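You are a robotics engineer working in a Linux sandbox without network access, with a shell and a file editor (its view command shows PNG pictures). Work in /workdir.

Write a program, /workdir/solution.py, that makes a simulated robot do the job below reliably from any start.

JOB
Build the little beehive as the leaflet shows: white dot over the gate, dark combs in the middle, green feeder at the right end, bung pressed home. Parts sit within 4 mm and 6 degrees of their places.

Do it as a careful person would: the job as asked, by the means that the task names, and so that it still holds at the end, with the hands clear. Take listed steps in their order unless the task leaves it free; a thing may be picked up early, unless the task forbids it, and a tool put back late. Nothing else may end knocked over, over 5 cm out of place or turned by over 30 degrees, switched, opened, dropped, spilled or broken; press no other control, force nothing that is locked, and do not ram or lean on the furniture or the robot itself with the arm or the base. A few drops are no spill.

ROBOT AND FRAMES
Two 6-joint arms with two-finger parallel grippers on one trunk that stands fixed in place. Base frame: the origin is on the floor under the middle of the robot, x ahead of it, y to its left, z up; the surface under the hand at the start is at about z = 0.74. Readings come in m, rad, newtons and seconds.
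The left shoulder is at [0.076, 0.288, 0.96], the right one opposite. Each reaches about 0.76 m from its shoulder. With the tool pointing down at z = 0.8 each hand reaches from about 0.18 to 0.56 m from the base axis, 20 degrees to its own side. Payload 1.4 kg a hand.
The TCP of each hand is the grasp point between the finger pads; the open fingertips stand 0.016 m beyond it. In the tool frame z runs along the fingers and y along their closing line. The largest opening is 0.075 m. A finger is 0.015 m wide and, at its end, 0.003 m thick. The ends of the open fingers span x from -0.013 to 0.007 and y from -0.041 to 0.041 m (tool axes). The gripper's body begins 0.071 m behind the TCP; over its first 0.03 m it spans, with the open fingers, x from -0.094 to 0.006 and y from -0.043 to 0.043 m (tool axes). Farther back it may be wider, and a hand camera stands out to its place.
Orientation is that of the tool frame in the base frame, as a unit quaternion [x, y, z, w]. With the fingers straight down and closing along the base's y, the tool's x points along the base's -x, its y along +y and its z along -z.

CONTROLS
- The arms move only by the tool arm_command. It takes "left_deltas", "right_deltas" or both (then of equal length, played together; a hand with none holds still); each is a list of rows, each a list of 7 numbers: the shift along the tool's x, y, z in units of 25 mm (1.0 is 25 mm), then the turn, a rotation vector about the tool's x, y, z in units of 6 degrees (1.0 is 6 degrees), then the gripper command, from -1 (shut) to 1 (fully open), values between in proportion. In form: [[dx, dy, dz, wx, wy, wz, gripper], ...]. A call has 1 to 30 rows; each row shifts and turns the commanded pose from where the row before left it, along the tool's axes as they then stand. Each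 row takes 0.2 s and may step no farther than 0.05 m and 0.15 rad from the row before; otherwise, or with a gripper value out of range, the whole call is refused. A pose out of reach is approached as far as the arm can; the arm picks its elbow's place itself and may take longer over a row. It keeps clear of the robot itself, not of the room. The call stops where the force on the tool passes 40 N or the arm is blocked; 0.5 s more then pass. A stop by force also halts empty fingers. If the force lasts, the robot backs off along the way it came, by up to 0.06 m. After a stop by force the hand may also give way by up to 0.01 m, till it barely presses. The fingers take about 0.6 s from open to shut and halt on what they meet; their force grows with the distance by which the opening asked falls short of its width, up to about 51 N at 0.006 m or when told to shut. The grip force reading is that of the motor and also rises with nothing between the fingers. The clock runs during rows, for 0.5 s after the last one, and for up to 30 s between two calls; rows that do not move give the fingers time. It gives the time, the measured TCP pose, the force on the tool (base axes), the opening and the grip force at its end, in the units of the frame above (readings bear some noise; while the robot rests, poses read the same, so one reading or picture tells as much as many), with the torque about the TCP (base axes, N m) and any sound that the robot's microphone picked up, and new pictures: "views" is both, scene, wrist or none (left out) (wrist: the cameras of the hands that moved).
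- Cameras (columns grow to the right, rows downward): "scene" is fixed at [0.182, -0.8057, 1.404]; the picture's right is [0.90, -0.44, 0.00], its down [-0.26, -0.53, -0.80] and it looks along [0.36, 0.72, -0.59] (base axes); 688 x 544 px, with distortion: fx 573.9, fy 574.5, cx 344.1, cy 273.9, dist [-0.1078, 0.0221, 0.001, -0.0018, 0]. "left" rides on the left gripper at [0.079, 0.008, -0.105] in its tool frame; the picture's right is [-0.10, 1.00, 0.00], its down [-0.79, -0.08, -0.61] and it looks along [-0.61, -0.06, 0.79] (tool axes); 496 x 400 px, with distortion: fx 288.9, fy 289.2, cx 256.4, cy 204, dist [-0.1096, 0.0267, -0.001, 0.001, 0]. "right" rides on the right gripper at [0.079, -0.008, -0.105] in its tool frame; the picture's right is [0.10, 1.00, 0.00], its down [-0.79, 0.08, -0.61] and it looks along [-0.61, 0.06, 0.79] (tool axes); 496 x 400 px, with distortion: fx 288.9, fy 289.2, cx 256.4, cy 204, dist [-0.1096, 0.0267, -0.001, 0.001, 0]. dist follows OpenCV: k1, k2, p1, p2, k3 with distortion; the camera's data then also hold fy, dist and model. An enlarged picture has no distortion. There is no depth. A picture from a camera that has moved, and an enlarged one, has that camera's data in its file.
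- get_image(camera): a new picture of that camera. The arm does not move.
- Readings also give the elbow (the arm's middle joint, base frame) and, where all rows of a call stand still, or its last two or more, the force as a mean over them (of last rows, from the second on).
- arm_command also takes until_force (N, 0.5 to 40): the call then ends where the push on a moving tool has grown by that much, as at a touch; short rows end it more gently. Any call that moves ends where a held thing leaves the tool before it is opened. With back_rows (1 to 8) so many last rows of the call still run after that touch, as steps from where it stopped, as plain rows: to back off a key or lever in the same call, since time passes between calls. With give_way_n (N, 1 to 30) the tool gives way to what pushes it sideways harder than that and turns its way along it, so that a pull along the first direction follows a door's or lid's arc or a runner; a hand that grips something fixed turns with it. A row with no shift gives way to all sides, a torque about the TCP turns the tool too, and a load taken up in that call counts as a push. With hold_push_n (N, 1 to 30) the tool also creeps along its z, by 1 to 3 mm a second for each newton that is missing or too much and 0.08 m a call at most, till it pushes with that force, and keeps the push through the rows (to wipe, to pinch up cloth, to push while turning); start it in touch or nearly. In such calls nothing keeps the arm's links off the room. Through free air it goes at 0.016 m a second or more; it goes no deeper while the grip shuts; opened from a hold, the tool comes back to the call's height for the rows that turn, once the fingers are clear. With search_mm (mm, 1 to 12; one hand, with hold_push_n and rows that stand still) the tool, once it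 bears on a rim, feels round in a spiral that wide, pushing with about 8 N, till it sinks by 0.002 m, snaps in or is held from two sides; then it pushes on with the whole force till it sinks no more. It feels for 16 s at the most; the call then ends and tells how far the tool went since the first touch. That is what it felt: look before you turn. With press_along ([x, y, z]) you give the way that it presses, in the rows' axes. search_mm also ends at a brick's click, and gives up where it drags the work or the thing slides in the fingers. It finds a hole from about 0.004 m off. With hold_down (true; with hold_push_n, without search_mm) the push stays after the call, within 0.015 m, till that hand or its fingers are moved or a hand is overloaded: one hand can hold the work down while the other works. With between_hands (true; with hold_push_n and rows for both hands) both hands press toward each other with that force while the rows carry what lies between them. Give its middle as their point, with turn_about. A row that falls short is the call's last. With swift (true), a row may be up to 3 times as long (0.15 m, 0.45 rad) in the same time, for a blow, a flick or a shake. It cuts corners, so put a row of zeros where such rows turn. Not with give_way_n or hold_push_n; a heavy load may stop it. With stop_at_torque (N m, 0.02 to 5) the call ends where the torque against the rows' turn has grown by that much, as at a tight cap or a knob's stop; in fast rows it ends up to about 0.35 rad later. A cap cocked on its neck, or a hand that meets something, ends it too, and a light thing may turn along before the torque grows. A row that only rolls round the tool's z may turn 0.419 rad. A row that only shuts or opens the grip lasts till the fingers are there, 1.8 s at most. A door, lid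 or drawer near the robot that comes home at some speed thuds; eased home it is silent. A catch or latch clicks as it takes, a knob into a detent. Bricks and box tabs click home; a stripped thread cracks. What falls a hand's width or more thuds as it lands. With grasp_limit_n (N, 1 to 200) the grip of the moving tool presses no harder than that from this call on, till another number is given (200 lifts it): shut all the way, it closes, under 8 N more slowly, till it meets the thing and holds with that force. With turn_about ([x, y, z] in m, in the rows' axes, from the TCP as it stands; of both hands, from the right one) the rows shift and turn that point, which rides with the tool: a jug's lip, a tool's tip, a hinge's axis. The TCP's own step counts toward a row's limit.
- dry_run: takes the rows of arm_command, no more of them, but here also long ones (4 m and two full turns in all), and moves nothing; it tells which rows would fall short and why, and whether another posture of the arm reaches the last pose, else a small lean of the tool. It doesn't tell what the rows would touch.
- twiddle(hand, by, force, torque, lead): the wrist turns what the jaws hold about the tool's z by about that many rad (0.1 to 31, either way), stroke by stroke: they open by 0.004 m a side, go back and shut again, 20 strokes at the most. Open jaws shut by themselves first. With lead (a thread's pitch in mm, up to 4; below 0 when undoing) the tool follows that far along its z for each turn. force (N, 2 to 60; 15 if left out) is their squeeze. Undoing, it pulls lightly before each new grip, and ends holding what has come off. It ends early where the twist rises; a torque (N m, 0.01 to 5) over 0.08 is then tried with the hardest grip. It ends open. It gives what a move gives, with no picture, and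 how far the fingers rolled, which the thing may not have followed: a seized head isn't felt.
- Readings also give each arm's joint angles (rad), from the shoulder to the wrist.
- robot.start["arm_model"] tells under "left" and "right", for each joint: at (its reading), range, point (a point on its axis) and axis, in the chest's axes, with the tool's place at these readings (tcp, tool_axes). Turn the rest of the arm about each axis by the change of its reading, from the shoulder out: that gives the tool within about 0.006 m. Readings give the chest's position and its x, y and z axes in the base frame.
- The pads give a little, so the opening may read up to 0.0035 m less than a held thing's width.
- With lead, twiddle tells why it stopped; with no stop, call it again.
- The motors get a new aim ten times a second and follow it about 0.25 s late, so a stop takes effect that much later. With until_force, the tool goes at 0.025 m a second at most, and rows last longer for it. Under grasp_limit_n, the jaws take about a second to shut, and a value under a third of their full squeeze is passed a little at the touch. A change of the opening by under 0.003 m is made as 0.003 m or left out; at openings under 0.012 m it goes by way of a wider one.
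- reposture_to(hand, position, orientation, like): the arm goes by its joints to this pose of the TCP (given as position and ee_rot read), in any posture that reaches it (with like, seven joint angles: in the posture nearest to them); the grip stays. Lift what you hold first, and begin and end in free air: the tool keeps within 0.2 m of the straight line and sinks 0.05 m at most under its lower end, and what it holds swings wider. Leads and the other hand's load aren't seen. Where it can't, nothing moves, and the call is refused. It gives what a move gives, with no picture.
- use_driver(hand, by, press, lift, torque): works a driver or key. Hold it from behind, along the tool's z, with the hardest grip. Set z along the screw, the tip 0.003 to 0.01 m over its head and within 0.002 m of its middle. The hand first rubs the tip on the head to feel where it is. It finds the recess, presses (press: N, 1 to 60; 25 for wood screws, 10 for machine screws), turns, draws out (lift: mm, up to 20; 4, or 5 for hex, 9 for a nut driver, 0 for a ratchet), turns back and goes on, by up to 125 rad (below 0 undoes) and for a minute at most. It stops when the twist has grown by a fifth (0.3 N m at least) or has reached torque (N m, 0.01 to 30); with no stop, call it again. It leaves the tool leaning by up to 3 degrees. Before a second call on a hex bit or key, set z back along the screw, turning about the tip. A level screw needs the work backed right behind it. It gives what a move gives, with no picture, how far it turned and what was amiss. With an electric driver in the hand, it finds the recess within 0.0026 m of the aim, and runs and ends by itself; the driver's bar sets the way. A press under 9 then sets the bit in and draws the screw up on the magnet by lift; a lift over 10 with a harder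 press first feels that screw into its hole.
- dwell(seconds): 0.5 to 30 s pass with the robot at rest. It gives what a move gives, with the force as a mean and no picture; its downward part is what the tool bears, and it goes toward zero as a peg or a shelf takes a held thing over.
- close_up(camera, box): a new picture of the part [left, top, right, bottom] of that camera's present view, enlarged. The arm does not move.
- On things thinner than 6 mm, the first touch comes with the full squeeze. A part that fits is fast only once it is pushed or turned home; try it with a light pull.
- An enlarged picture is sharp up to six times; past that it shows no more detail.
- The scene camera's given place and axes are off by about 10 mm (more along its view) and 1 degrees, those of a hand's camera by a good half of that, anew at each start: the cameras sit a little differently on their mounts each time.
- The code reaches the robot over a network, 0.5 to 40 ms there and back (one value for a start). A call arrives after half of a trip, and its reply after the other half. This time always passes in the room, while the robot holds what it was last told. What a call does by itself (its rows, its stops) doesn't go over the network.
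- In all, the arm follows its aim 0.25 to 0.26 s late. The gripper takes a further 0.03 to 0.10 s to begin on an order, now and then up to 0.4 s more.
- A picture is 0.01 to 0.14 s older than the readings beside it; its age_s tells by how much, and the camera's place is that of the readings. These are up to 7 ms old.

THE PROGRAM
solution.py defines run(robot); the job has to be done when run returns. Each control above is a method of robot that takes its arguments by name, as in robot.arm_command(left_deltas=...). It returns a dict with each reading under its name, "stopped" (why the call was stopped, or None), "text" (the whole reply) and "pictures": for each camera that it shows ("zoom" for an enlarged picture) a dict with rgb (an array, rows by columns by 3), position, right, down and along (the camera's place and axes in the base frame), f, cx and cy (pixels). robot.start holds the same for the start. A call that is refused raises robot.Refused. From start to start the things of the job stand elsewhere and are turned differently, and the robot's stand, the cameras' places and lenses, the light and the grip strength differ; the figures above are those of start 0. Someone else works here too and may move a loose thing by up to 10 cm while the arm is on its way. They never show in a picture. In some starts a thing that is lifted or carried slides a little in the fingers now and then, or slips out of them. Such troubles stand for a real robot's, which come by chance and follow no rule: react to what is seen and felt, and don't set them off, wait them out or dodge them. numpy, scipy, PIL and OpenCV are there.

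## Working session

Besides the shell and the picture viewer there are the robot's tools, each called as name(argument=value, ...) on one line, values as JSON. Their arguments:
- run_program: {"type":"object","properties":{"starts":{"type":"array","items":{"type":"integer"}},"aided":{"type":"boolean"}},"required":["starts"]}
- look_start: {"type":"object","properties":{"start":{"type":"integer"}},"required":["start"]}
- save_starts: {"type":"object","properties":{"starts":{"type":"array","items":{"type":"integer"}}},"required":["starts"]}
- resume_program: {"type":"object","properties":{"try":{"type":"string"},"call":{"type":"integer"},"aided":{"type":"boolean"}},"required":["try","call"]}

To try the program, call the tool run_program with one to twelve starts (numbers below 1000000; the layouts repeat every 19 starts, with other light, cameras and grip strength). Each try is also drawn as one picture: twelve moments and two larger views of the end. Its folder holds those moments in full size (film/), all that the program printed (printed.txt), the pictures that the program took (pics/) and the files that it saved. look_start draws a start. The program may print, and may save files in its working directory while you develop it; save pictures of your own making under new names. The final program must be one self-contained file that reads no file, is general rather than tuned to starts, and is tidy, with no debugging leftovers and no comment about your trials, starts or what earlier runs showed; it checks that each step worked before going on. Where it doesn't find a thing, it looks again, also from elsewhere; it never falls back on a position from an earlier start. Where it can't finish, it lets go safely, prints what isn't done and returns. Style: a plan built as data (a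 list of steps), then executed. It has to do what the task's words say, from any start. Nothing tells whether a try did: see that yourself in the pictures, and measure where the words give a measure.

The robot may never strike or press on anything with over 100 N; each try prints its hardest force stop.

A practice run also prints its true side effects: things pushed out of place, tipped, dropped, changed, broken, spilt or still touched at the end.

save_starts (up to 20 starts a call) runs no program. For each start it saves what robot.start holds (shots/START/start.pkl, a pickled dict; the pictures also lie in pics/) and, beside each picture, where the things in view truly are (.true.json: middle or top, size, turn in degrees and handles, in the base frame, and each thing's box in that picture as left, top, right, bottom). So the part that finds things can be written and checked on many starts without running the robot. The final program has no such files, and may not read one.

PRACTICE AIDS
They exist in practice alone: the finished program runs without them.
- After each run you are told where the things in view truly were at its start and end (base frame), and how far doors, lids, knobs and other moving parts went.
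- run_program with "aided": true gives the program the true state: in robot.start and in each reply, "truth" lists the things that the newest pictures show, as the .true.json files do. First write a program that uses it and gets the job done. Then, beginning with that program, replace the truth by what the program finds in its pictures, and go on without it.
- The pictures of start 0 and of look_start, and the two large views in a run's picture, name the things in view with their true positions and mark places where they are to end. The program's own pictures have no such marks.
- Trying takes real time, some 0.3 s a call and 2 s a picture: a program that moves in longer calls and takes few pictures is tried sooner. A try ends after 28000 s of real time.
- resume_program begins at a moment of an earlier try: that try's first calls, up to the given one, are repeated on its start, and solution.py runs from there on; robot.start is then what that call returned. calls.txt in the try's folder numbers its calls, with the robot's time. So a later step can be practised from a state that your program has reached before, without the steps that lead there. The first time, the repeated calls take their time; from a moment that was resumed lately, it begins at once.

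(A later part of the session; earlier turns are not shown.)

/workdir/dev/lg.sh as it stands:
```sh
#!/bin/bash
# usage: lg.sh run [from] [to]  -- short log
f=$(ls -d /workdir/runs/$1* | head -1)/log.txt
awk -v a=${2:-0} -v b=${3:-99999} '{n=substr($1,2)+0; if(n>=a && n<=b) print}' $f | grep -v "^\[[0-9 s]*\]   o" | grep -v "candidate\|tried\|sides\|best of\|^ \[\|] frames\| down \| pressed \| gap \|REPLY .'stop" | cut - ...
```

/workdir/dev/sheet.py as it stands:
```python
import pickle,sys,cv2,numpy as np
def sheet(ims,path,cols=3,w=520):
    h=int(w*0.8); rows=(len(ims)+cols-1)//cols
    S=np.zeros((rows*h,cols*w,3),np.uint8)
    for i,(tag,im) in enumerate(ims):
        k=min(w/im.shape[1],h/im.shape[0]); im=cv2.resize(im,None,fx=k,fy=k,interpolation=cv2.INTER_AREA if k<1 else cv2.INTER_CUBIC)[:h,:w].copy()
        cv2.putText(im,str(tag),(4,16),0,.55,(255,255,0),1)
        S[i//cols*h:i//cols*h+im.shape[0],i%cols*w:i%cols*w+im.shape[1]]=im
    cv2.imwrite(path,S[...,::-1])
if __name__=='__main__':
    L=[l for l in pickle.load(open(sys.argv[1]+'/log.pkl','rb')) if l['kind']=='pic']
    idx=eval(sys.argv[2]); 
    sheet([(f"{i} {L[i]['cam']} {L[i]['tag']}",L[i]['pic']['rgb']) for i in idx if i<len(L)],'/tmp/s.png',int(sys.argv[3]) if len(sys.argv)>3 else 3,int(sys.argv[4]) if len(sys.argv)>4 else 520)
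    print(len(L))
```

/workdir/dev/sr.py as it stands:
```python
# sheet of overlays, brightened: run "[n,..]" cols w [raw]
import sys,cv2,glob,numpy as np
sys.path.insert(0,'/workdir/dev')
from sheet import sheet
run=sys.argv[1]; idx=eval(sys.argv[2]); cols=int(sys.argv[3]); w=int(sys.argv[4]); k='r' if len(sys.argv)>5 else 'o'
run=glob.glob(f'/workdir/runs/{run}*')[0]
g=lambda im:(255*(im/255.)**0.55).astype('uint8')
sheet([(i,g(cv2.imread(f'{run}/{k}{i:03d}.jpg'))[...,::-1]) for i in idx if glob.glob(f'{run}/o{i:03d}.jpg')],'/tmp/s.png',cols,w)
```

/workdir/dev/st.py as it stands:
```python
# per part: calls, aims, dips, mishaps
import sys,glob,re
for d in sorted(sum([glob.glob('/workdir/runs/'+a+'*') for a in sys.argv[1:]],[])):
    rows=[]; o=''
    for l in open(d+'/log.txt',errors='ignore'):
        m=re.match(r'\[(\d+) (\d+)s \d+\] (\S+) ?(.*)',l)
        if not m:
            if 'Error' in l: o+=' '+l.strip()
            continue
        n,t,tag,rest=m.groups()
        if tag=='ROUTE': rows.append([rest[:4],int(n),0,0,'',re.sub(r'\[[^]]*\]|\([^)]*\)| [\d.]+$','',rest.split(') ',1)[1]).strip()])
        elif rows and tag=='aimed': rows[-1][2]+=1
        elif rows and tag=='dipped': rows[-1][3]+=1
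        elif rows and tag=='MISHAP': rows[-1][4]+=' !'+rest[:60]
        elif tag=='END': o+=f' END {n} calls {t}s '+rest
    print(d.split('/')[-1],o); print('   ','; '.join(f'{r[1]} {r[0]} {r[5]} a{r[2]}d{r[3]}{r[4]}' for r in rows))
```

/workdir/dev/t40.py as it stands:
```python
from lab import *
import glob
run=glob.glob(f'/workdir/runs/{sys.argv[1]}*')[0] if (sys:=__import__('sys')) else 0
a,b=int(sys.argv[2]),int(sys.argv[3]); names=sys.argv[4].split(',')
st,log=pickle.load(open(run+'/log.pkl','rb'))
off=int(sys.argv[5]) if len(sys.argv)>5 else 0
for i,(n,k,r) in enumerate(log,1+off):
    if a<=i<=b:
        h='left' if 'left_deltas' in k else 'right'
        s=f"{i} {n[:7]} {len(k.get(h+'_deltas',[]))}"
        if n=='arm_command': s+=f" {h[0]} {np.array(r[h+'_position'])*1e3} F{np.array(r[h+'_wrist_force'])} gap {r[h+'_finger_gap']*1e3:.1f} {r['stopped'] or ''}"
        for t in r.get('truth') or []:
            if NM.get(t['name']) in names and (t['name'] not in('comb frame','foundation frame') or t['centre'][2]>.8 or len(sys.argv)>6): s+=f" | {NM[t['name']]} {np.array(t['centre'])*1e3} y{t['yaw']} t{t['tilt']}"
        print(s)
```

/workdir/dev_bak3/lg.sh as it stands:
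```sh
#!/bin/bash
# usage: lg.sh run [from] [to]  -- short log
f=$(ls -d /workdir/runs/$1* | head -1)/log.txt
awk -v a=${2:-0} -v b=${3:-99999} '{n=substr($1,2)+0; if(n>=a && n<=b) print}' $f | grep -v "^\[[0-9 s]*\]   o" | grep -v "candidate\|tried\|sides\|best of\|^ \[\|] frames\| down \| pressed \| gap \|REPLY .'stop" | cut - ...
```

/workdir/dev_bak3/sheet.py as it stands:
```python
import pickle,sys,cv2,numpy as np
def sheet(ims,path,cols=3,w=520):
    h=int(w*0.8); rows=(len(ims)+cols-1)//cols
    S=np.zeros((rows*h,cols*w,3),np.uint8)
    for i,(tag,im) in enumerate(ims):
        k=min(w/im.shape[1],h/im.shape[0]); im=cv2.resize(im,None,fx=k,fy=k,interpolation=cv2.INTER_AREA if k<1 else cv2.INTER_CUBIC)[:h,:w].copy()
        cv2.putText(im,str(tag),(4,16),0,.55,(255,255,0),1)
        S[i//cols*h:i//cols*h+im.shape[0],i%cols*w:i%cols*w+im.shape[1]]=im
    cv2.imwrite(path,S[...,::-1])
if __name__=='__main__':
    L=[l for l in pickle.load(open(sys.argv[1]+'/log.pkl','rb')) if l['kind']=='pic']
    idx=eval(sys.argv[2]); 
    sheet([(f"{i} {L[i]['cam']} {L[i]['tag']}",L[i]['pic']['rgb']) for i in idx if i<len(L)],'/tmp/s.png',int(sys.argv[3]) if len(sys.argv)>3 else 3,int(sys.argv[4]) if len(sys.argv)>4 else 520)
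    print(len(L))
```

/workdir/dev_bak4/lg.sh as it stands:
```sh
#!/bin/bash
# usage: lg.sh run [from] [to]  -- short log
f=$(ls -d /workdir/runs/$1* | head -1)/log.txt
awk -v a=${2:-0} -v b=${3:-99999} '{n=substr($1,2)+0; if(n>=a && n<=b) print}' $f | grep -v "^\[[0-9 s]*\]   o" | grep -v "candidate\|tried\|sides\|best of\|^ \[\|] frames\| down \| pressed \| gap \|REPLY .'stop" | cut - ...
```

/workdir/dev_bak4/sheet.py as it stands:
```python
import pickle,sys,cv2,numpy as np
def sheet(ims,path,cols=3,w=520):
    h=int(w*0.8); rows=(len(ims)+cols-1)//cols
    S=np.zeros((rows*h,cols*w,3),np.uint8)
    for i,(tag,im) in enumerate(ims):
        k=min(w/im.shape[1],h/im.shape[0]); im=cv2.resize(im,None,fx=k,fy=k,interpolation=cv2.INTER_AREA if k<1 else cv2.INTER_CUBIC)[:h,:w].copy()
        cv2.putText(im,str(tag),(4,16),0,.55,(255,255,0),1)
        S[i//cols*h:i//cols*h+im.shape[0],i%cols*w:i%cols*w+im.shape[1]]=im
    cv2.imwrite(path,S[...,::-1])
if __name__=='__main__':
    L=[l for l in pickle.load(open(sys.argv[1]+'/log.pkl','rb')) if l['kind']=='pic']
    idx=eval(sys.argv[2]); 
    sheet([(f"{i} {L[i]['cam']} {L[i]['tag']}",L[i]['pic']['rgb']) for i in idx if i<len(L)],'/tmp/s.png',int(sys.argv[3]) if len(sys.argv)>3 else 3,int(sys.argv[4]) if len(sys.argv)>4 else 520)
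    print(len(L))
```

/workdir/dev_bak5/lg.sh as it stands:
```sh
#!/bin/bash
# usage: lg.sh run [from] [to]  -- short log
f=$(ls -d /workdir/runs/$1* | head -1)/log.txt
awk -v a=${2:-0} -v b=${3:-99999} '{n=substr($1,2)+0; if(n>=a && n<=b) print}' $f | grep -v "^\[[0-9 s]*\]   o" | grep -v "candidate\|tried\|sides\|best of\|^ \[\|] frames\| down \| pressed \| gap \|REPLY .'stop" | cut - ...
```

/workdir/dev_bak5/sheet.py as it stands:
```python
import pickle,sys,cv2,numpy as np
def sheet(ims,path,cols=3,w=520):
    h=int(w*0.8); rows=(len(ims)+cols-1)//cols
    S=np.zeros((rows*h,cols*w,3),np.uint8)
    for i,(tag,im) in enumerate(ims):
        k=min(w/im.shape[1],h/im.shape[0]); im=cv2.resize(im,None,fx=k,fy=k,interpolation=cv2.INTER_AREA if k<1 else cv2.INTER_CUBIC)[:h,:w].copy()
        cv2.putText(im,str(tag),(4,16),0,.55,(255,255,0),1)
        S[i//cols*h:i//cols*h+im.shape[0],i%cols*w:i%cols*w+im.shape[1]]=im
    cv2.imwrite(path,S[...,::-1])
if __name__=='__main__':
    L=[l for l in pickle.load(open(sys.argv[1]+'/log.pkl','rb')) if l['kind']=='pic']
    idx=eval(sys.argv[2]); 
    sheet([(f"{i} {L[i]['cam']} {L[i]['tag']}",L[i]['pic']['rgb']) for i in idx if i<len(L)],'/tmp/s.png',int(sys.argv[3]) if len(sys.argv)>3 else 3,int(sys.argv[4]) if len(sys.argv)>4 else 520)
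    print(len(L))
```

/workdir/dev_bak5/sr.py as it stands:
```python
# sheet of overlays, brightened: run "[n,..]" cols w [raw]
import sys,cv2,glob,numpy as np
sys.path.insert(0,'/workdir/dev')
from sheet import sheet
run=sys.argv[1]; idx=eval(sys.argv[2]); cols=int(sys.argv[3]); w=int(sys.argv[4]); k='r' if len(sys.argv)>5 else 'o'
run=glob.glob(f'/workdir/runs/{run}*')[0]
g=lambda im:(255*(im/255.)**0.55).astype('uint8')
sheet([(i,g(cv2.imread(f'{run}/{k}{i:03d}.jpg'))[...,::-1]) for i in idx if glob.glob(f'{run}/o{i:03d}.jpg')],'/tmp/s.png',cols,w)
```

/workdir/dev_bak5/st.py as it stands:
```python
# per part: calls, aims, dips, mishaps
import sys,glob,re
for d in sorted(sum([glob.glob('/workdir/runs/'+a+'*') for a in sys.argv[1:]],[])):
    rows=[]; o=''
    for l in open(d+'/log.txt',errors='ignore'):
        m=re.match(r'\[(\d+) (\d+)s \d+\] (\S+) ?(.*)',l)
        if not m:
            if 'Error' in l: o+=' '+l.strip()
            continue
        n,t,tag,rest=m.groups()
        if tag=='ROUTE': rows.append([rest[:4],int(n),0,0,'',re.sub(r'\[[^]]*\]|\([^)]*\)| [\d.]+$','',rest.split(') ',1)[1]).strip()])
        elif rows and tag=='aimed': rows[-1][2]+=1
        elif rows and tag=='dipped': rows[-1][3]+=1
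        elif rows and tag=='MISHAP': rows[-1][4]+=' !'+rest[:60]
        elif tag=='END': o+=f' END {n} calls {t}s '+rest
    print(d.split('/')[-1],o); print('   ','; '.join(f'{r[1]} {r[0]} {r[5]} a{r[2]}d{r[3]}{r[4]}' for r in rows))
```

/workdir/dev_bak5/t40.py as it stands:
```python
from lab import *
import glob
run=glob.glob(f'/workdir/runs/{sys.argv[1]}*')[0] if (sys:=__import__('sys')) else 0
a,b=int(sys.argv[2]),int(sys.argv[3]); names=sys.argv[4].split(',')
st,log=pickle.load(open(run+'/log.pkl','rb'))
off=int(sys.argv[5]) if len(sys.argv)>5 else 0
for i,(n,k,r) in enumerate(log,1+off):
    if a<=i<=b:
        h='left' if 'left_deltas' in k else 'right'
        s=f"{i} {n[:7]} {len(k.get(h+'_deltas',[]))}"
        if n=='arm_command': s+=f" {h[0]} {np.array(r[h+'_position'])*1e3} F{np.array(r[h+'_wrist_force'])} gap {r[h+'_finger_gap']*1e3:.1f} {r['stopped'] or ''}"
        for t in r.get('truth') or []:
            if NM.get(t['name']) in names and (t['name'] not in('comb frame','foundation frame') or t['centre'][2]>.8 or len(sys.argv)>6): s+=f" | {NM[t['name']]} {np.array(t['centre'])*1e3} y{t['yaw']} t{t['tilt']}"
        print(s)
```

```bash
cd /workdir/dev; python3 st.py 023; ./lg.sh 023_start65 | tail -30; python3 t40.py 023_start65 25 42 floor | cut -c1-220
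```

```text
023_start62  END 1114 calls 1967s ['box']
    29 floo l25> a0d0; 50 gate l35> a1d1; 73 box  l35> a0d0 !the box is not where it was; 82 box  l54> a1d1; 113 comb r54> a9d13 !the comb does not go in; 193 comb > a4d8; 230 comb l62> a5d7; 286 comb r54> a4d5; 350 foun r62> a4d6; 394 foun r62> a3d3; 434 foun l54> a3d3; 473 foun r54> a9d17 !the foundation does not go in; 555 foun > a8d15 !the foundation does not go in; 610 foun >r54> a0d0; 620 foun r70> a2d3; 651 feed r54> a7d8; 709 crow l45> a0d0 !stopped in row 5 (left hand): the held thing left the tool; ; 719 crow > a0d0 !the crown board slipped out; 726 crow l45> a1d2; 754 crow r54> a1d1; 783 bung l45> a1d1; 822 roof r54=l70> a3d2; 883 roof l70> a5d2 !the roof cannot be brought over its place; 939 roof > a17d10
023_start64  END 479 calls 920s []
    27 floo l12> a0d0 !the fingers missed the floor; 40 floo l12> a0d0 !the floor is not where it was; 48 floo l25> a0d0; 68 gate l12> a1d1; 95 box  l45> a1d1; 122 comb r70> a2d3; 154 comb l35> a2d2; 190 foun l70> a2d3; 230 foun l62> a3d2; 265 foun l35> a2d2; 295 feed l45> a2d2; 327 crow l25> a1d1; 355 crow l25> a1d1; 380 bung l25> a1d1; 416 roof l70~15> a0d0 !stopped in row 8 (left hand): the held thing left the tool; ; 434 roof l70> a4d2
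023_start65  END 42 calls 136s ['floor', 'gate', 'box', 'comb', 'comb', 'foundation', 'foundation', 'foundation', 'feeder', 'crown board', 'bung', 'roof']
    26 floo r54>l45> a0d0 !stopped in row 6 (right hand): the arm was blocked; the comm !stopped in row 11 (right hand): the arm was blocked; the com; 42 floo NONE a0d0 !the floor is out of reach; 42 floo NONE a0d0 !the floor is out of reach; 42 floo NONE a0d0 !the floor is out of reach; 42 floo NONE a0d0 !the floor is out of reach; 42 floo NONE a0d0 !the floor is out of reach; 42 floo NONE a0d0 !the floor is out of reach; 42 floo NONE a0d0 !the floor is out of reach; 42 floo NONE a0d0 !the floor is out of reach; 42 floo NONE a0d0 !the floor is out of reach; 42 floo NONE a0d0 !the floor is out of reach; 42 floo NONE a0d0 !the floor is out of reach
023_start66  END 456 calls 944s []
    37 floo l12> a0d0; 56 gate l25> a0d0 !the floor is not where it was; 75 gate > a1d1; 91 box  l35> a1d1; 120 comb r54> a2d2; 155 comb r54> a2d3; 190 foun r62> a0d0 !stopped in row 5 (right hand): the held thing left the tool;; 202 foun r62> a2d2; 233 foun r62> a2d3; 264 foun r45> a2d2; 293 feed r45> a2d3; 327 crow l35> a0d0 !stopped in row 8 (left hand): the held thing left the tool; ; 344 crow l35> a1d1; 366 bung l35> a1d1; 401 roof r35=l62> a3d2
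023_start67  END 554 calls 1043s []
    28 floo l35> a0d0; 51 gate l35> a6d11; 110 box  l35> a1d1; 141 comb r54> a2d3; 176 comb l25> a2d2; 214 foun r54> a2d2; 247 foun l45> a2d2; 285 foun l25> a2d2; 315 feed l35> a2d2; 356 crow l25> a1d2; 385 bung l25> a1d1; 424 roof l70~28> a10d13 !the roof does not go in; 498 roof > a3d3; 522 roof l35> a3d3
023_start92  END 459 calls 911s []
    29 floo l54> a0d0; 55 gate l54> a1d2; 86 box  l70> a2d1; 122 comb r70> a2d3; 155 comb r70> a2d3; 188 foun r70> a2d2; 219 foun r70> a2d3; 249 foun r70> a2d2; 282 feed r54> a2d2; 317 crow l70> a1d1; 345 bung r62> a2d2 !stopped in row 14 (right hand): the arm was blocked (hand on; 389 roof r70~50=l70> a3d2
[26 79s 120] FOUND  box 3,-0[10] roo 5,0 rac 4,0 com 4,0 fou 4,0 fou 4,0 fee 4,0 com 4,0 fou 4,0 flo 3,-0[88] cro 3,-0 gat 3,-0 gat 3,-0 bun 4,0
[26 79s 171] ROUTE floor (663,51,740,-88) r54[ 34 -68]>(685,68,740,-55)l45[-34 -68]>(615,-25,740,-46) 11.7
[33 119s 201] at grasp [ 0.5  0.1  0.3  0.1 -0.2  0. ]
[41 133s 228] MISHAP stopped in row 6 (right hand): the arm was blocked; the commanded pose is now the measured one
[42 136s 232] MISHAP stopped in row 11 (right hand): the arm was blocked; the commanded pose is now the measured one
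[42 136s 232] ROUTE floor (678,61,787,-54) NONE 11.7
[42 136s 232] MISHAP the floor is out of reach
[42 136s 232] ROUTE floor (678,61,787,-54) NONE 11.7
[42 136s 232] MISHAP the floor is out of reach
[42 136s 233] ROUTE floor (678,61,787,-54) NONE 11.7
[42 136s 233] MISHAP the floor is out of reach
[42 136s 233] ROUTE floor (678,61,787,-54) NONE 11.7
[42 136s 233] MISHAP the floor is out of reach
[42 136s 233] ROUTE floor (678,61,787,-54) NONE 11.7
[42 136s 233] MISHAP the floor is out of reach
[42 136s 234] ROUTE floor (678,61,787,-54) NONE 11.7
[42 136s 234] MISHAP the floor is out of reach
[42 136s 234] ROUTE floor (678,61,787,-54) NONE 11.7
[42 136s 234] MISHAP the floor is out of reach
[42 136s 234] ROUTE floor (678,61,787,-54) NONE 11.7
[42 136s 234] MISHAP the floor is out of reach
[42 136s 235] ROUTE floor (678,61,787,-54) NONE 11.7
[42 136s 235] MISHAP the floor is out of reach
[42 136s 235] ROUTE floor (678,61,787,-54) NONE 11.7
[42 136s 235] MISHAP the floor is out of reach
[42 136s 236] ROUTE floor (678,61,787,-54) NONE 11.7
[42 136s 236] MISHAP the floor is out of reach
[42 136s 237] END ['floor', 'gate', 'box', 'comb', 'comb', 'foundation', 'foundation', 'foundation', 'feeder', 'crown board', 'bung', 'roof']
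[42 136s 237] robot calls took 146
25 arm_com 24 r [325.1 -19.2 990.3] F[-2.  -1.1 -2.1] gap 74.9  | floor [664.  54. 758.] y-88.0 t0
26 get_ima 0 | floor [664.  54. 758.] y-88.0 t0
27 arm_com 30 r [572.   25.3 864.8] F[0.4 0.7 2.2] gap 42.1  | floor [664.  54. 758.] y-88.0 t0
28 arm_com 11 r [593.6  19.5 819.8] F[-1.1 -0.6  0.3] gap 42.1  | floor [664.  54. 758.] y-88.0 t0
29 get_ima 0 | floor [664.  54. 758.] y-88.0 t0
30 close_u 0 | floor [664.  54. 758.] y-88.0 t0
31 arm_com 6 r [596.   20.1 822.9] F[-0.3 -0.9 -0.7] gap 42.1  | floor [664.  54. 758.] y-88.0 t0
32 arm_com 8 r [597.1  20.4 791.1] F[-2.  -0.8  0.9] gap 42.1  | floor [664.  54. 758.] y-88.0 t0
33 arm_com 6 r [596.1  20.  786.5] F[-2.6 -1.1 -0.2] gap 42.1  | floor [664.  54. 758.] y-88.0 t0
34 arm_com 3 r [596.   20.2 786.6] F[-0.2  1.1 -0.3] gap 19.8  | floor [664.  54. 758.] y-88.0 t0
35 arm_com 9 r [592.6  17.3 799. ] F[ 2.1  3.3 -6.2] gap 19.8  | floor [659.  50. 764.] y-88.0 t2
36 get_ima 0 | floor [659.  50. 764.] y-88.0 t2
37 close_u 0 | floor [659.  50. 764.] y-88.0 t2
38 arm_com 19 r [655.9   0.1 823. ] F[ 2.2  1.  -4.1] gap 19.8  | floor [695.  62. 777.] y-57.0 t10
39 get_ima 0 | floor [695.  62. 777.] y-57.0 t10
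40 close_u 0 | floor [695.  62. 777.] y-57.0 t10
41 arm_com 6 r [651.3   4.6 813.8] F[ 0.5  1.  -0.6] gap 19.8 stopped in row 6 (right hand): the arm was blocked; the commanded pose is now the measured one | floor [689.  71. 772.] y-54.0 t8
42 arm_com 11 r [646.7   2.5 849. ] F[ 0.5  1.2 -0.7] gap 19.8 stopped in row 11 (right hand): the arm was blocked; the commanded pose is now the measured one | floor [678.  64. 794.] y-54.0 t21
```

```bash
cd /workdir/dev; ./lg.sh 023_start62 26 290 | cut -c1-130
```

```text
[29 86s 141] FOUND  cro 12,1 box 11,0[9] flo 6,0[33] roo 2,1 rac 4,0 com 3,1 fou 4,1 fou 4,0 fee 4,1 com 5,0 fou 5,0 gat 8,0 gat 7
[29 86s 204] ROUTE floor (609,53,740,-88) l25[-34 -68]>(572,27,740,-75) 0.3
[36 139s 247] at grasp [-0.3 -0.7 -0.   0.  -0.2 -0.1]
[50 158s 274] ROUTE gate (418,56,746,97) l35[0 0]>(509,11,757,105) 0.5
[54 168s 284] at grasp [-1.3  0.1 -0.1  0.1  0.3  0.3]
[65 184s 308] aimed [0.8] [-2.3 -2.8  8.4 -0.4  0.9 -0.1] | err [-0.1 -0.5 -1.1] t0
[66 185s 309] dipped [ 0.5  0.7 -5.4  0.6 -0.2 -0.1] | err [ 0.1 -1.3 -1. ] t1
[73 194s 319] left [-0.1 -0.1 -1.6  0.4  0.1 -0.2] | err [ 0.5 -1.6 -1.6] t0
[73 194s 319] ROUTE box (600,370,740,-83) l35[-111    0]>(590,34,758,-76) 3.6
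[77 207s 330] MISHAP the box is not where it was
[82 219s 343] ROUTE box (623,442,740,-84) l54[-111    0]>(590,34,758,-75) 4.3
[91 241s 358] at grasp [ 1.2  0.3  0.2 -0.1  0.   0.1]
[105 268s 395] aimed [0.7] [ 0.5  2.2  7.4 -0.1 -0.5  0.3] | err [ 3.4  0.1 -5. ] t1
[106 269s 397] dipped [ -3.   -2.3 -10.4  -1.4   0.7   0.3] | err [ 3.8 -0.8 -5.8] t2
[113 278s 409] left [ 1.  -0.1 -2.6  0.  -0.6  0. ] | err [ 1.1  0.7 -3. ] t0
[113 278s 409] ROUTE comb (398,-359,749,84) r54[ 0 14]>(585,49,769,105) 1.9
[119 299s 429] at grasp [-0.1 -0.2  1.1  0.  -0.1 -0. ]
[132 324s 468] aimed [0.7] [ 0.7 -2.1  6.8  0.1 -0.4 -0.5] | err [-0.3  2.3 -3.4] t2
[133 326s 471] dipped [-0.5  0.1 -7.9  1.3  0.2 -0.5] | err [ 0.7  2.1 -4.2] t1
[137 332s 479] aimed [0.7] [ 0.4 -0.6  7.  -0.1 -0.3  0.1] | err [ 0.7  0.2 -3.8] t3
[140 334s 484] aimed [0.6] [-0.5 -1.   7.6 -0.6 -0.4 -0.1] | err [ 1.3  0.  -4.2] t3
[141 336s 486] dipped [-0.7  0.2 -2.3  0.2 -0.  -0.1] | err [ 1.3  0.4 -5.1] t2
[142 337s 487] dipped [-0.6 -0.9 -2.4 -0.1 -0.1 -0.1] | err [ 0.9  0.8 -5.1] t3
[147 343s 497] aimed [0.4] [-0.2 -1.   6.7 -0.1 -0.4 -0.1] | err [ 1.  -0.3 -5. ] t3
[148 345s 499] dipped [-0.8  0.4 -3.3  0.8 -0.  -0.1] | err [ 0.2 -0.9 -6. ] t2
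[149 346s 501] dipped [-1.1  0.3 -3.7  0.8  0.  -0.1] | err [ 0.5 -0.8 -6.5] t2
[153 350s 509] aimed [1.] [-1.  -1.1  7.4  0.2 -0.3 -0. ] | err [ 1.7  0.  -4.4] t2
[154 352s 511] dipped [-1.5  0.6 -4.   1.2  0.2  0. ] | err [ 1.   0.1 -5.7] t1
[155 354s 513] dipped [-1.5  0.6 -4.4  1.3  0.2  0. ] | err [ 1.   0.2 -6.2] t1
[166 370s 533] aimed [2.1] [ 0.6 -2.3  9.4  0.  -0.3  0. ] | err [ 1.4  0.1 -5.4] t3
[176 385s 550] aimed [1.1] [ 0.3 -1.1  8.1  0.5 -0.1 -0.1] | err [ 0.2  0.  -4.7] t2
[177 386s 552] dipped [-1.4  0.4 -4.4  1.5  0.4 -0.2] | err [ 1.8  0.1 -6.2] t1
[178 388s 554] dipped [-0.6  0.  -5.   1.5  0.3 -0.1] | err [ 1.   0.4 -6.7] t1
[182 392s 562] aimed [0.9] [ 1.3 -0.2  4.5  0.6  0.2  0.1] | err [-0.   0.8 -5.2] t2
[183 393s 564] dipped [ 1.   1.2 -4.2  1.4  0.6  0.1] | err [-0.2  0.1 -6. ] t2
[184 395s 565] dipped [ 1.2  1.4 -4.7  1.4  0.6  0.1] | err [ 0.6 -0.3 -6.5] t2
[188 399s 572] aimed [0.7] [-0.2 -1.3  7.5  0.2 -0.6  0. ] | err [ 1.6  0.3 -5.2] t3
[189 401s 574] dipped [-0.4  0.3 -3.4  1.1 -0.3  0. ] | err [ 0.3 -0.5 -6.2] t2
[190 402s 576] dipped [-0.3  0.3 -3.8  1.1 -0.2  0. ] | err [ 1.2 -0.7 -6.6] t2
[190 402s 576] MISHAP the comb does not go in
[193 409s 586] ROUTE comb (582,48,909,105) >(586,49,768,105) 1.0
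[200 418s 601] aimed [0.7] [ 1.8 -2.2  8.1 -0.3 -0.3  0.1] | err [-0.5  1.7 -4.2] t2
[201 419s 604] dipped [ 1.2  0.  -2.2  0.6  0.1  0.1] | err [-0.9  1.4 -4.5] t2
[202 420s 605] dipped [  0.4   2.1 -14.6   1.7   0.6   0.1] | err [-0.3  1.2 -4.8] t1
[208 429s 620] aimed [0.7] [ 1.3 -0.6  5.4  0.3  0.2  0.1] | err [-0.8  0.2 -4.3] t3
[209 431s 623] dipped [ 1.6  0.9 -3.5  1.   0.5  0.2] | err [-0.6 -0.9 -5.2] t2
[210 432s 625] dipped [ 2.2  0.5 -4.4  1.   0.5  0.2] | err [-1.2 -0.3 -6.2] t1
[215 438s 634] aimed [0.6] [ 0.9 -0.9  7.1  0.1  0.4 -0.1] | err [-0.5 -0.3 -4.7] t3
[216 440s 637] dipped [-0.4  0.2 -3.8  1.   0.8 -0.2] | err [ 0.3 -0.8 -5.5] t2
[217 441s 638] dipped [ 0.4  0.1 -4.   0.9  0.7 -0.1] | err [-0.5 -0.6 -5.8] t2
[221 445s 645] aimed [0.9] [ 1.7 -0.3  5.6  0.  -0.3  0.2] | err [ 0.1  0.1 -5.1] t3
[222 447s 648] dipped [ 1.9  1.1 -3.7  0.8  0.   0.2] | err [-0.6 -0.6 -5.5] t2
[223 448s 649] dipped [ 2.4 -0.1 -8.1  0.7 -0.   0.2] | err [-0.5 -1.5 -5.8] t2
[230 457s 659] left [ 0.8 -1.2  6.6 -0.5  0.4  0.2] | err [ 0.9 -0.9 -3.7] t3
[230 457s 659] ROUTE comb (587,50,775,105) l62[0 0]>(586,49,768,105) 1.7
[239 488s 681] at grasp [ 1.6 -1.4  1.2 -0.1 -0.3 -0.1]
[251 502s 701] aimed [0.4] [-0.8 -0.8  7.5 -0.3  0.1 -0. ] | err [ 1.9  2.6 -4.8] t2
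[252 504s 703] dipped [ 1.7  1.  -7.3  0.7 -1.1  0.1] | err [ 1.8  2.3 -4.7] t2
[257 512s 713] aimed [0.9] [-2.7 -1.1  9.8 -1.   0.7  0.2] | err [-0.8  3.9 -2. ] t2
[262 518s 720] aimed [0.5] [-1.2 -0.8  7.6 -0.   0.6 -0.2] | err [-1.   3.6 -1.3] t2
[263 520s 722] dipped [-0.1  0.  -2.2  0.7 -0.1 -0.2] | err [-1.   3.7 -2. ] t1
[264 521s 723] dipped [-0.2 -0.1 -2.5  0.7 -0.1 -0.1] | err [-1.   3.9 -2.3] t1
[271 530s 734] aimed [0.7] [ 0.  -0.8  7.4  0.2  0.2 -0. ] | err [-1.6  3.3 -2.5] t1
[272 532s 736] dipped [ 1.3  0.2 -3.1  0.9 -0.6  0.1] | err [-1.8  3.1 -2.9] t1
[273 534s 738] dipped [ 1.3 -0.  -3.6  0.9 -0.6  0.1] | err [-1.8  3.4 -3.4] t1
[277 538s 744] aimed [0.6] [-1.8 -0.5  7.1  0.2  0.5 -0.1] | err [-1.   2.7 -1.8] t2
[278 540s 746] dipped [-0.2  0.  -2.8  0.9 -0.3 -0. ] | err [-1.5  3.1 -2.7] t1
[279 541s 747] dipped [  0.2   0.  -12.7   1.4  -0.7  -0. ] | err [-0.8  3.2 -2.6] t1
[286 550s 758] left [ 0.4 -0.4 -0.4 -0.1  0.9  0.1] | err [-1.4  1.7  0.1] t0
[286 550s 758] ROUTE comb (416,-195,748,84) r54[ 0 14]>(593,11,766,104) 1.6
```

```bash
cd /workdir/dev; head -75 /workdir/runs/023_start62/log.txt | grep -v "candidate\|tried\|best of\|sides\|^ \[" | cut -c1-230; grep "^\[13[0-9] \|^\[14[0-9] " /workdir/runs/023_start62/log.txt | grep "  o" | cut -c1-200
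```

```text
[12 19s 54]   o0  scen[ -0.7  -3.6 -27.6   1.3   0.3  -1.3] crow[-34.  -35.   -0.   -0.   -0.   -0.3] 
[17 36s 73]   o1  left[ 3.4  0.4  3.5 -1.8  2.4 -1.9] crow[-11.4 -15.2  -0.   -0.    0.   -0.1] 
[17 36s 76]   o2  left[ -1.8   6.3 -12.3   3.1  -6.3  -1.5] box[ -2.3 -51.   -0.    0.   -0.    0.9] 
[17 36s 77]   o3  
[19 48s 89]   o4  left[-1.8  0.9  2.2 -0.4 -0.1  0.8] box[ 2.  -2.7  0.1 -0.  -0.  -1.3] floo[  1.7 -10.6  -0.1   0.   -0.   -1.7] crow[ 1.9  3.1  0.  -0.  -0.  -1. ] 
[131 322s 466]   o88 com:0.8/135/0.7 
[136 329s 476]   o90 com:0.8/95/0.8 comb[-0.7  2.3 -1.   0.5  0.2 -0.4] 
[139 332s 481]   o92 com:0.7/90/0.6 
[145 339s 493]   o94 com:0.7/85/0.6 
```

```bash
cd /workdir/dev; sed -n 1,110p /workdir/runs/023_start62/log.txt | grep -v "best of\|sides\|^ \[" | cut -c1-210; python3 sr.py 023_start62 "[0,1,2,88,89,92,93]" 3 600
```

```text
[4 19s 29] candidate leaflet (551,441,740,120) 0.61 0.87
[5 19s 31] tried leaflet (547,442,744,119) 0.60 0.18
[5 19s 31] candidate leaflet (566,396,740,120) 0.67 0.78
[6 19s 32] tried leaflet (573,397,742,120) 0.77 0.21
[6 19s 32] candidate leaflet (728,204,740,-80) 0.08 0.38
[6 19s 34] candidate box (514,410,740,100) 0.35 0.95
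[7 19s 37] tried box (540,397,705,-84) 0.38 0.58
[7 19s 37] candidate box (505,452,740,100) 0.21 1.00
[8 19s 39] tried box (513,425,725,-83) 0.34 0.37
[8 19s 39] candidate box (539,469,740,-156) 0.18 1.00
[8 19s 39] candidate roof (609,-259,740,12) 0.31 0.48
[9 19s 42] tried roof (610,-255,736,10) 0.26 0.10
[9 19s 42] candidate roof (573,-214,740,88) 0.34 0.41
[9 19s 42] candidate roof (519,-250,740,128) 0.19 0.75
[9 19s 43] candidate rack (301,-153,740,96) 0.37 0.39
[9 19s 43] candidate rack (398,207,740,152) 0.18 0.52
[9 19s 43] candidate rack (328,233,740,168) 0.22 0.38
[9 19s 44] candidate floor (510,107,740,88) 0.36 0.61
[10 19s 48] tried floor (507,109,732,-89) 0.33 0.61
[10 19s 48] candidate floor (445,98,740,-140) 0.43 0.42
[10 19s 48] candidate floor (287,377,740,80) 0.28 0.61
[11 19s 50] tried floor (288,376,742,-96) 0.25 0.28
[11 19s 51] candidate crown board (333,380,740,92) 0.61 0.77
[12 19s 53] tried crown board (336,381,732,88) 0.65 0.57
[12 19s 54]   o0  scen[ -0.7  -3.6 -27.6   1.3   0.3  -1.3] crow[-34.  -35.   -0.   -0.   -0.   -0.3] 
[12 19s 56] candidate gate block (452,-182,740,132) 0.15 0.88
[12 19s 56] candidate gate block (480,-166,740,140) 0.35 0.30
[12 19s 56] candidate gate block (496,-182,740,140) 0.30 0.33
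[12 19s 57] candidate bung (444,-446,740,8) 0.39 0.88
[13 19s 60] tried bung (447,-446,743,8) 0.31 0.28
[13 19s 60] candidate bung (496,-450,740,8) 0.33 1.00
[14 19s 63] tried bung (494,-453,741,8) 0.31 0.26
[14 19s 63] candidate bung (436,-262,740,16) 0.29 0.88
[15 19s 65] tried bung (433,-269,745,16) 0.17 0.33
[17 36s 73]   o1  left[ 3.4  0.4  3.5 -1.8  2.4 -1.9] crow[-11.4 -15.2  -0.   -0.    0.   -0.1] 
[17 36s 74] candidate leaflet (891,71,740,-172) 0.24 0.51
[17 36s 74] tried leaflet (882,68,740,-173) 0.22 0.37
[17 36s 74] candidate leaflet (1010,-48,740,-76) 0.24 0.44
[17 36s 74] candidate leaflet (906,145,740,-156) 0.20 0.43
[17 36s 75] candidate box (564,386,740,96) 0.34 0.95
[17 36s 76] tried box (577,380,708,98) 0.51 0.69
[17 36s 76]   o2  left[ -1.8   6.3 -12.3   3.1  -6.3  -1.5] box[ -2.3 -51.   -0.    0.   -0.    0.9] 
[17 36s 77] candidate rack (495,163,740,-16) 0.31 0.33
[17 36s 77] candidate rack (530,93,740,72) 0.12 0.45
[17 36s 77] candidate rack (381,655,740,56) 0.33 0.03
[17 36s 77] candidate floor (631,60,740,92) 0.50 0.61
[17 36s 77] tried floor (624,59,739,-86) 0.54 0.84
[17 36s 77]   o3  
[17 36s 80] candidate gate block (824,642,740,140) 1.17 0.05
[17 36s 80] candidate gate block (764,602,740,48) 2.25 0.03
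[17 36s 80] candidate gate block (848,650,740,68) 0.38 0.06
[17 36s 80] candidate bung (484,702,740,8) 0.21 0.38
[17 36s 80] candidate bung (808,614,740,-16) 14.04 0.00
[17 36s 80] candidate bung (600,522,740,-8) 1.01 0.05
[19 48s 89]   o4  left[-1.8  0.9  2.2 -0.4 -0.1  0.8] box[ 2.  -2.7  0.1 -0.  -0.  -1.3] floo[  1.7 -10.6  -0.1   0.   -0.   -1.7] crow[ 1.9  3.1  0.  -0.  -0.  -1. ] 
[19 48s 90] candidate leaflet (862,130,740,-84) 0.37 0.63
[19 48s 90] tried leaflet (850,139,743,-87) 0.40 0.90
[19 48s 90]   o5  leaf[-2.7 -4.9  0.3 -0.  -0.   0. ] 
[19 48s 90] candidate roof (672,-349,740,96) 0.46 0.52
[19 48s 90] tried roof (675,-352,743,99) 0.44 0.30
[19 48s 90] candidate roof (699,-349,740,160) 0.47 0.50
[19 48s 90] tried roof (696,-349,739,158) 0.45 0.24
[19 48s 90] candidate roof (663,-367,740,120) 0.40 0.66
[19 48s 90] tried roof (662,-367,738,125) 0.42 0.75
[19 48s 91]   o6  roof[-3.3  1.6 -0.1 -0.   0.   0. ] 
[19 48s 91] candidate rack (424,-250,740,88) 0.45 0.76
[19 48s 91] tried rack (414,-249,740,85) 0.55 0.82
[19 48s 91] frames ['comb', 'foundation', 'foundation', 'feeder', 'comb', 'foundation'] [[2.5 2.5 5.7 5.7 5.7 0. ]
[19 48s 91]   o7  
[19 48s 95] candidate gate block (424,62,740,100) 0.66 1.00
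[19 48s 95] tried gate block (423,62,739,98) 0.69 0.83
[19 48s 95]   o8  
[19 48s 96] candidate bung (428,-22,740,16) 0.72 1.00
[19 48s 96] tried bung (431,-25,737,15) 0.70 0.82
[19 48s 96]   o9  
[21 58s 105]   o10 com:0.3/29/0.3 left[-0.7 -2.1  0.9 -0.   0.1  0.2] leaf[ 3.9 -2.3  0.1 -0.  -0.   0.2] box[ 1.7 -1.3 -0.   0.   0.  -0.3] roof[ 0.4  5.4 -0.  -0.   0.  -0.4] rack[-1.8  3.8  0.   0.   0.  -0.
[21 58s 105]   o11  left[-0.7 -2.1  0.8 -0.   0.1  0.2] leaf[ 4.  -2.3  0.1 -0.  -0.   0.2] box[ 1.8 -1.3 -0.   0.   0.  -0.3] roof[ 0.2  5.5 -0.   0.   0.  -0.4] rack[-1.9  3.8 -0.   0.   0.  -0.5] floo[ 1.8 -
[25 74s 119]   o12  righ[-0.9  1.  -3.5 -2.3 -0.9 -0.5] roof[-3.4  0.7 -0.4 -0.   0.   0.2] 
```

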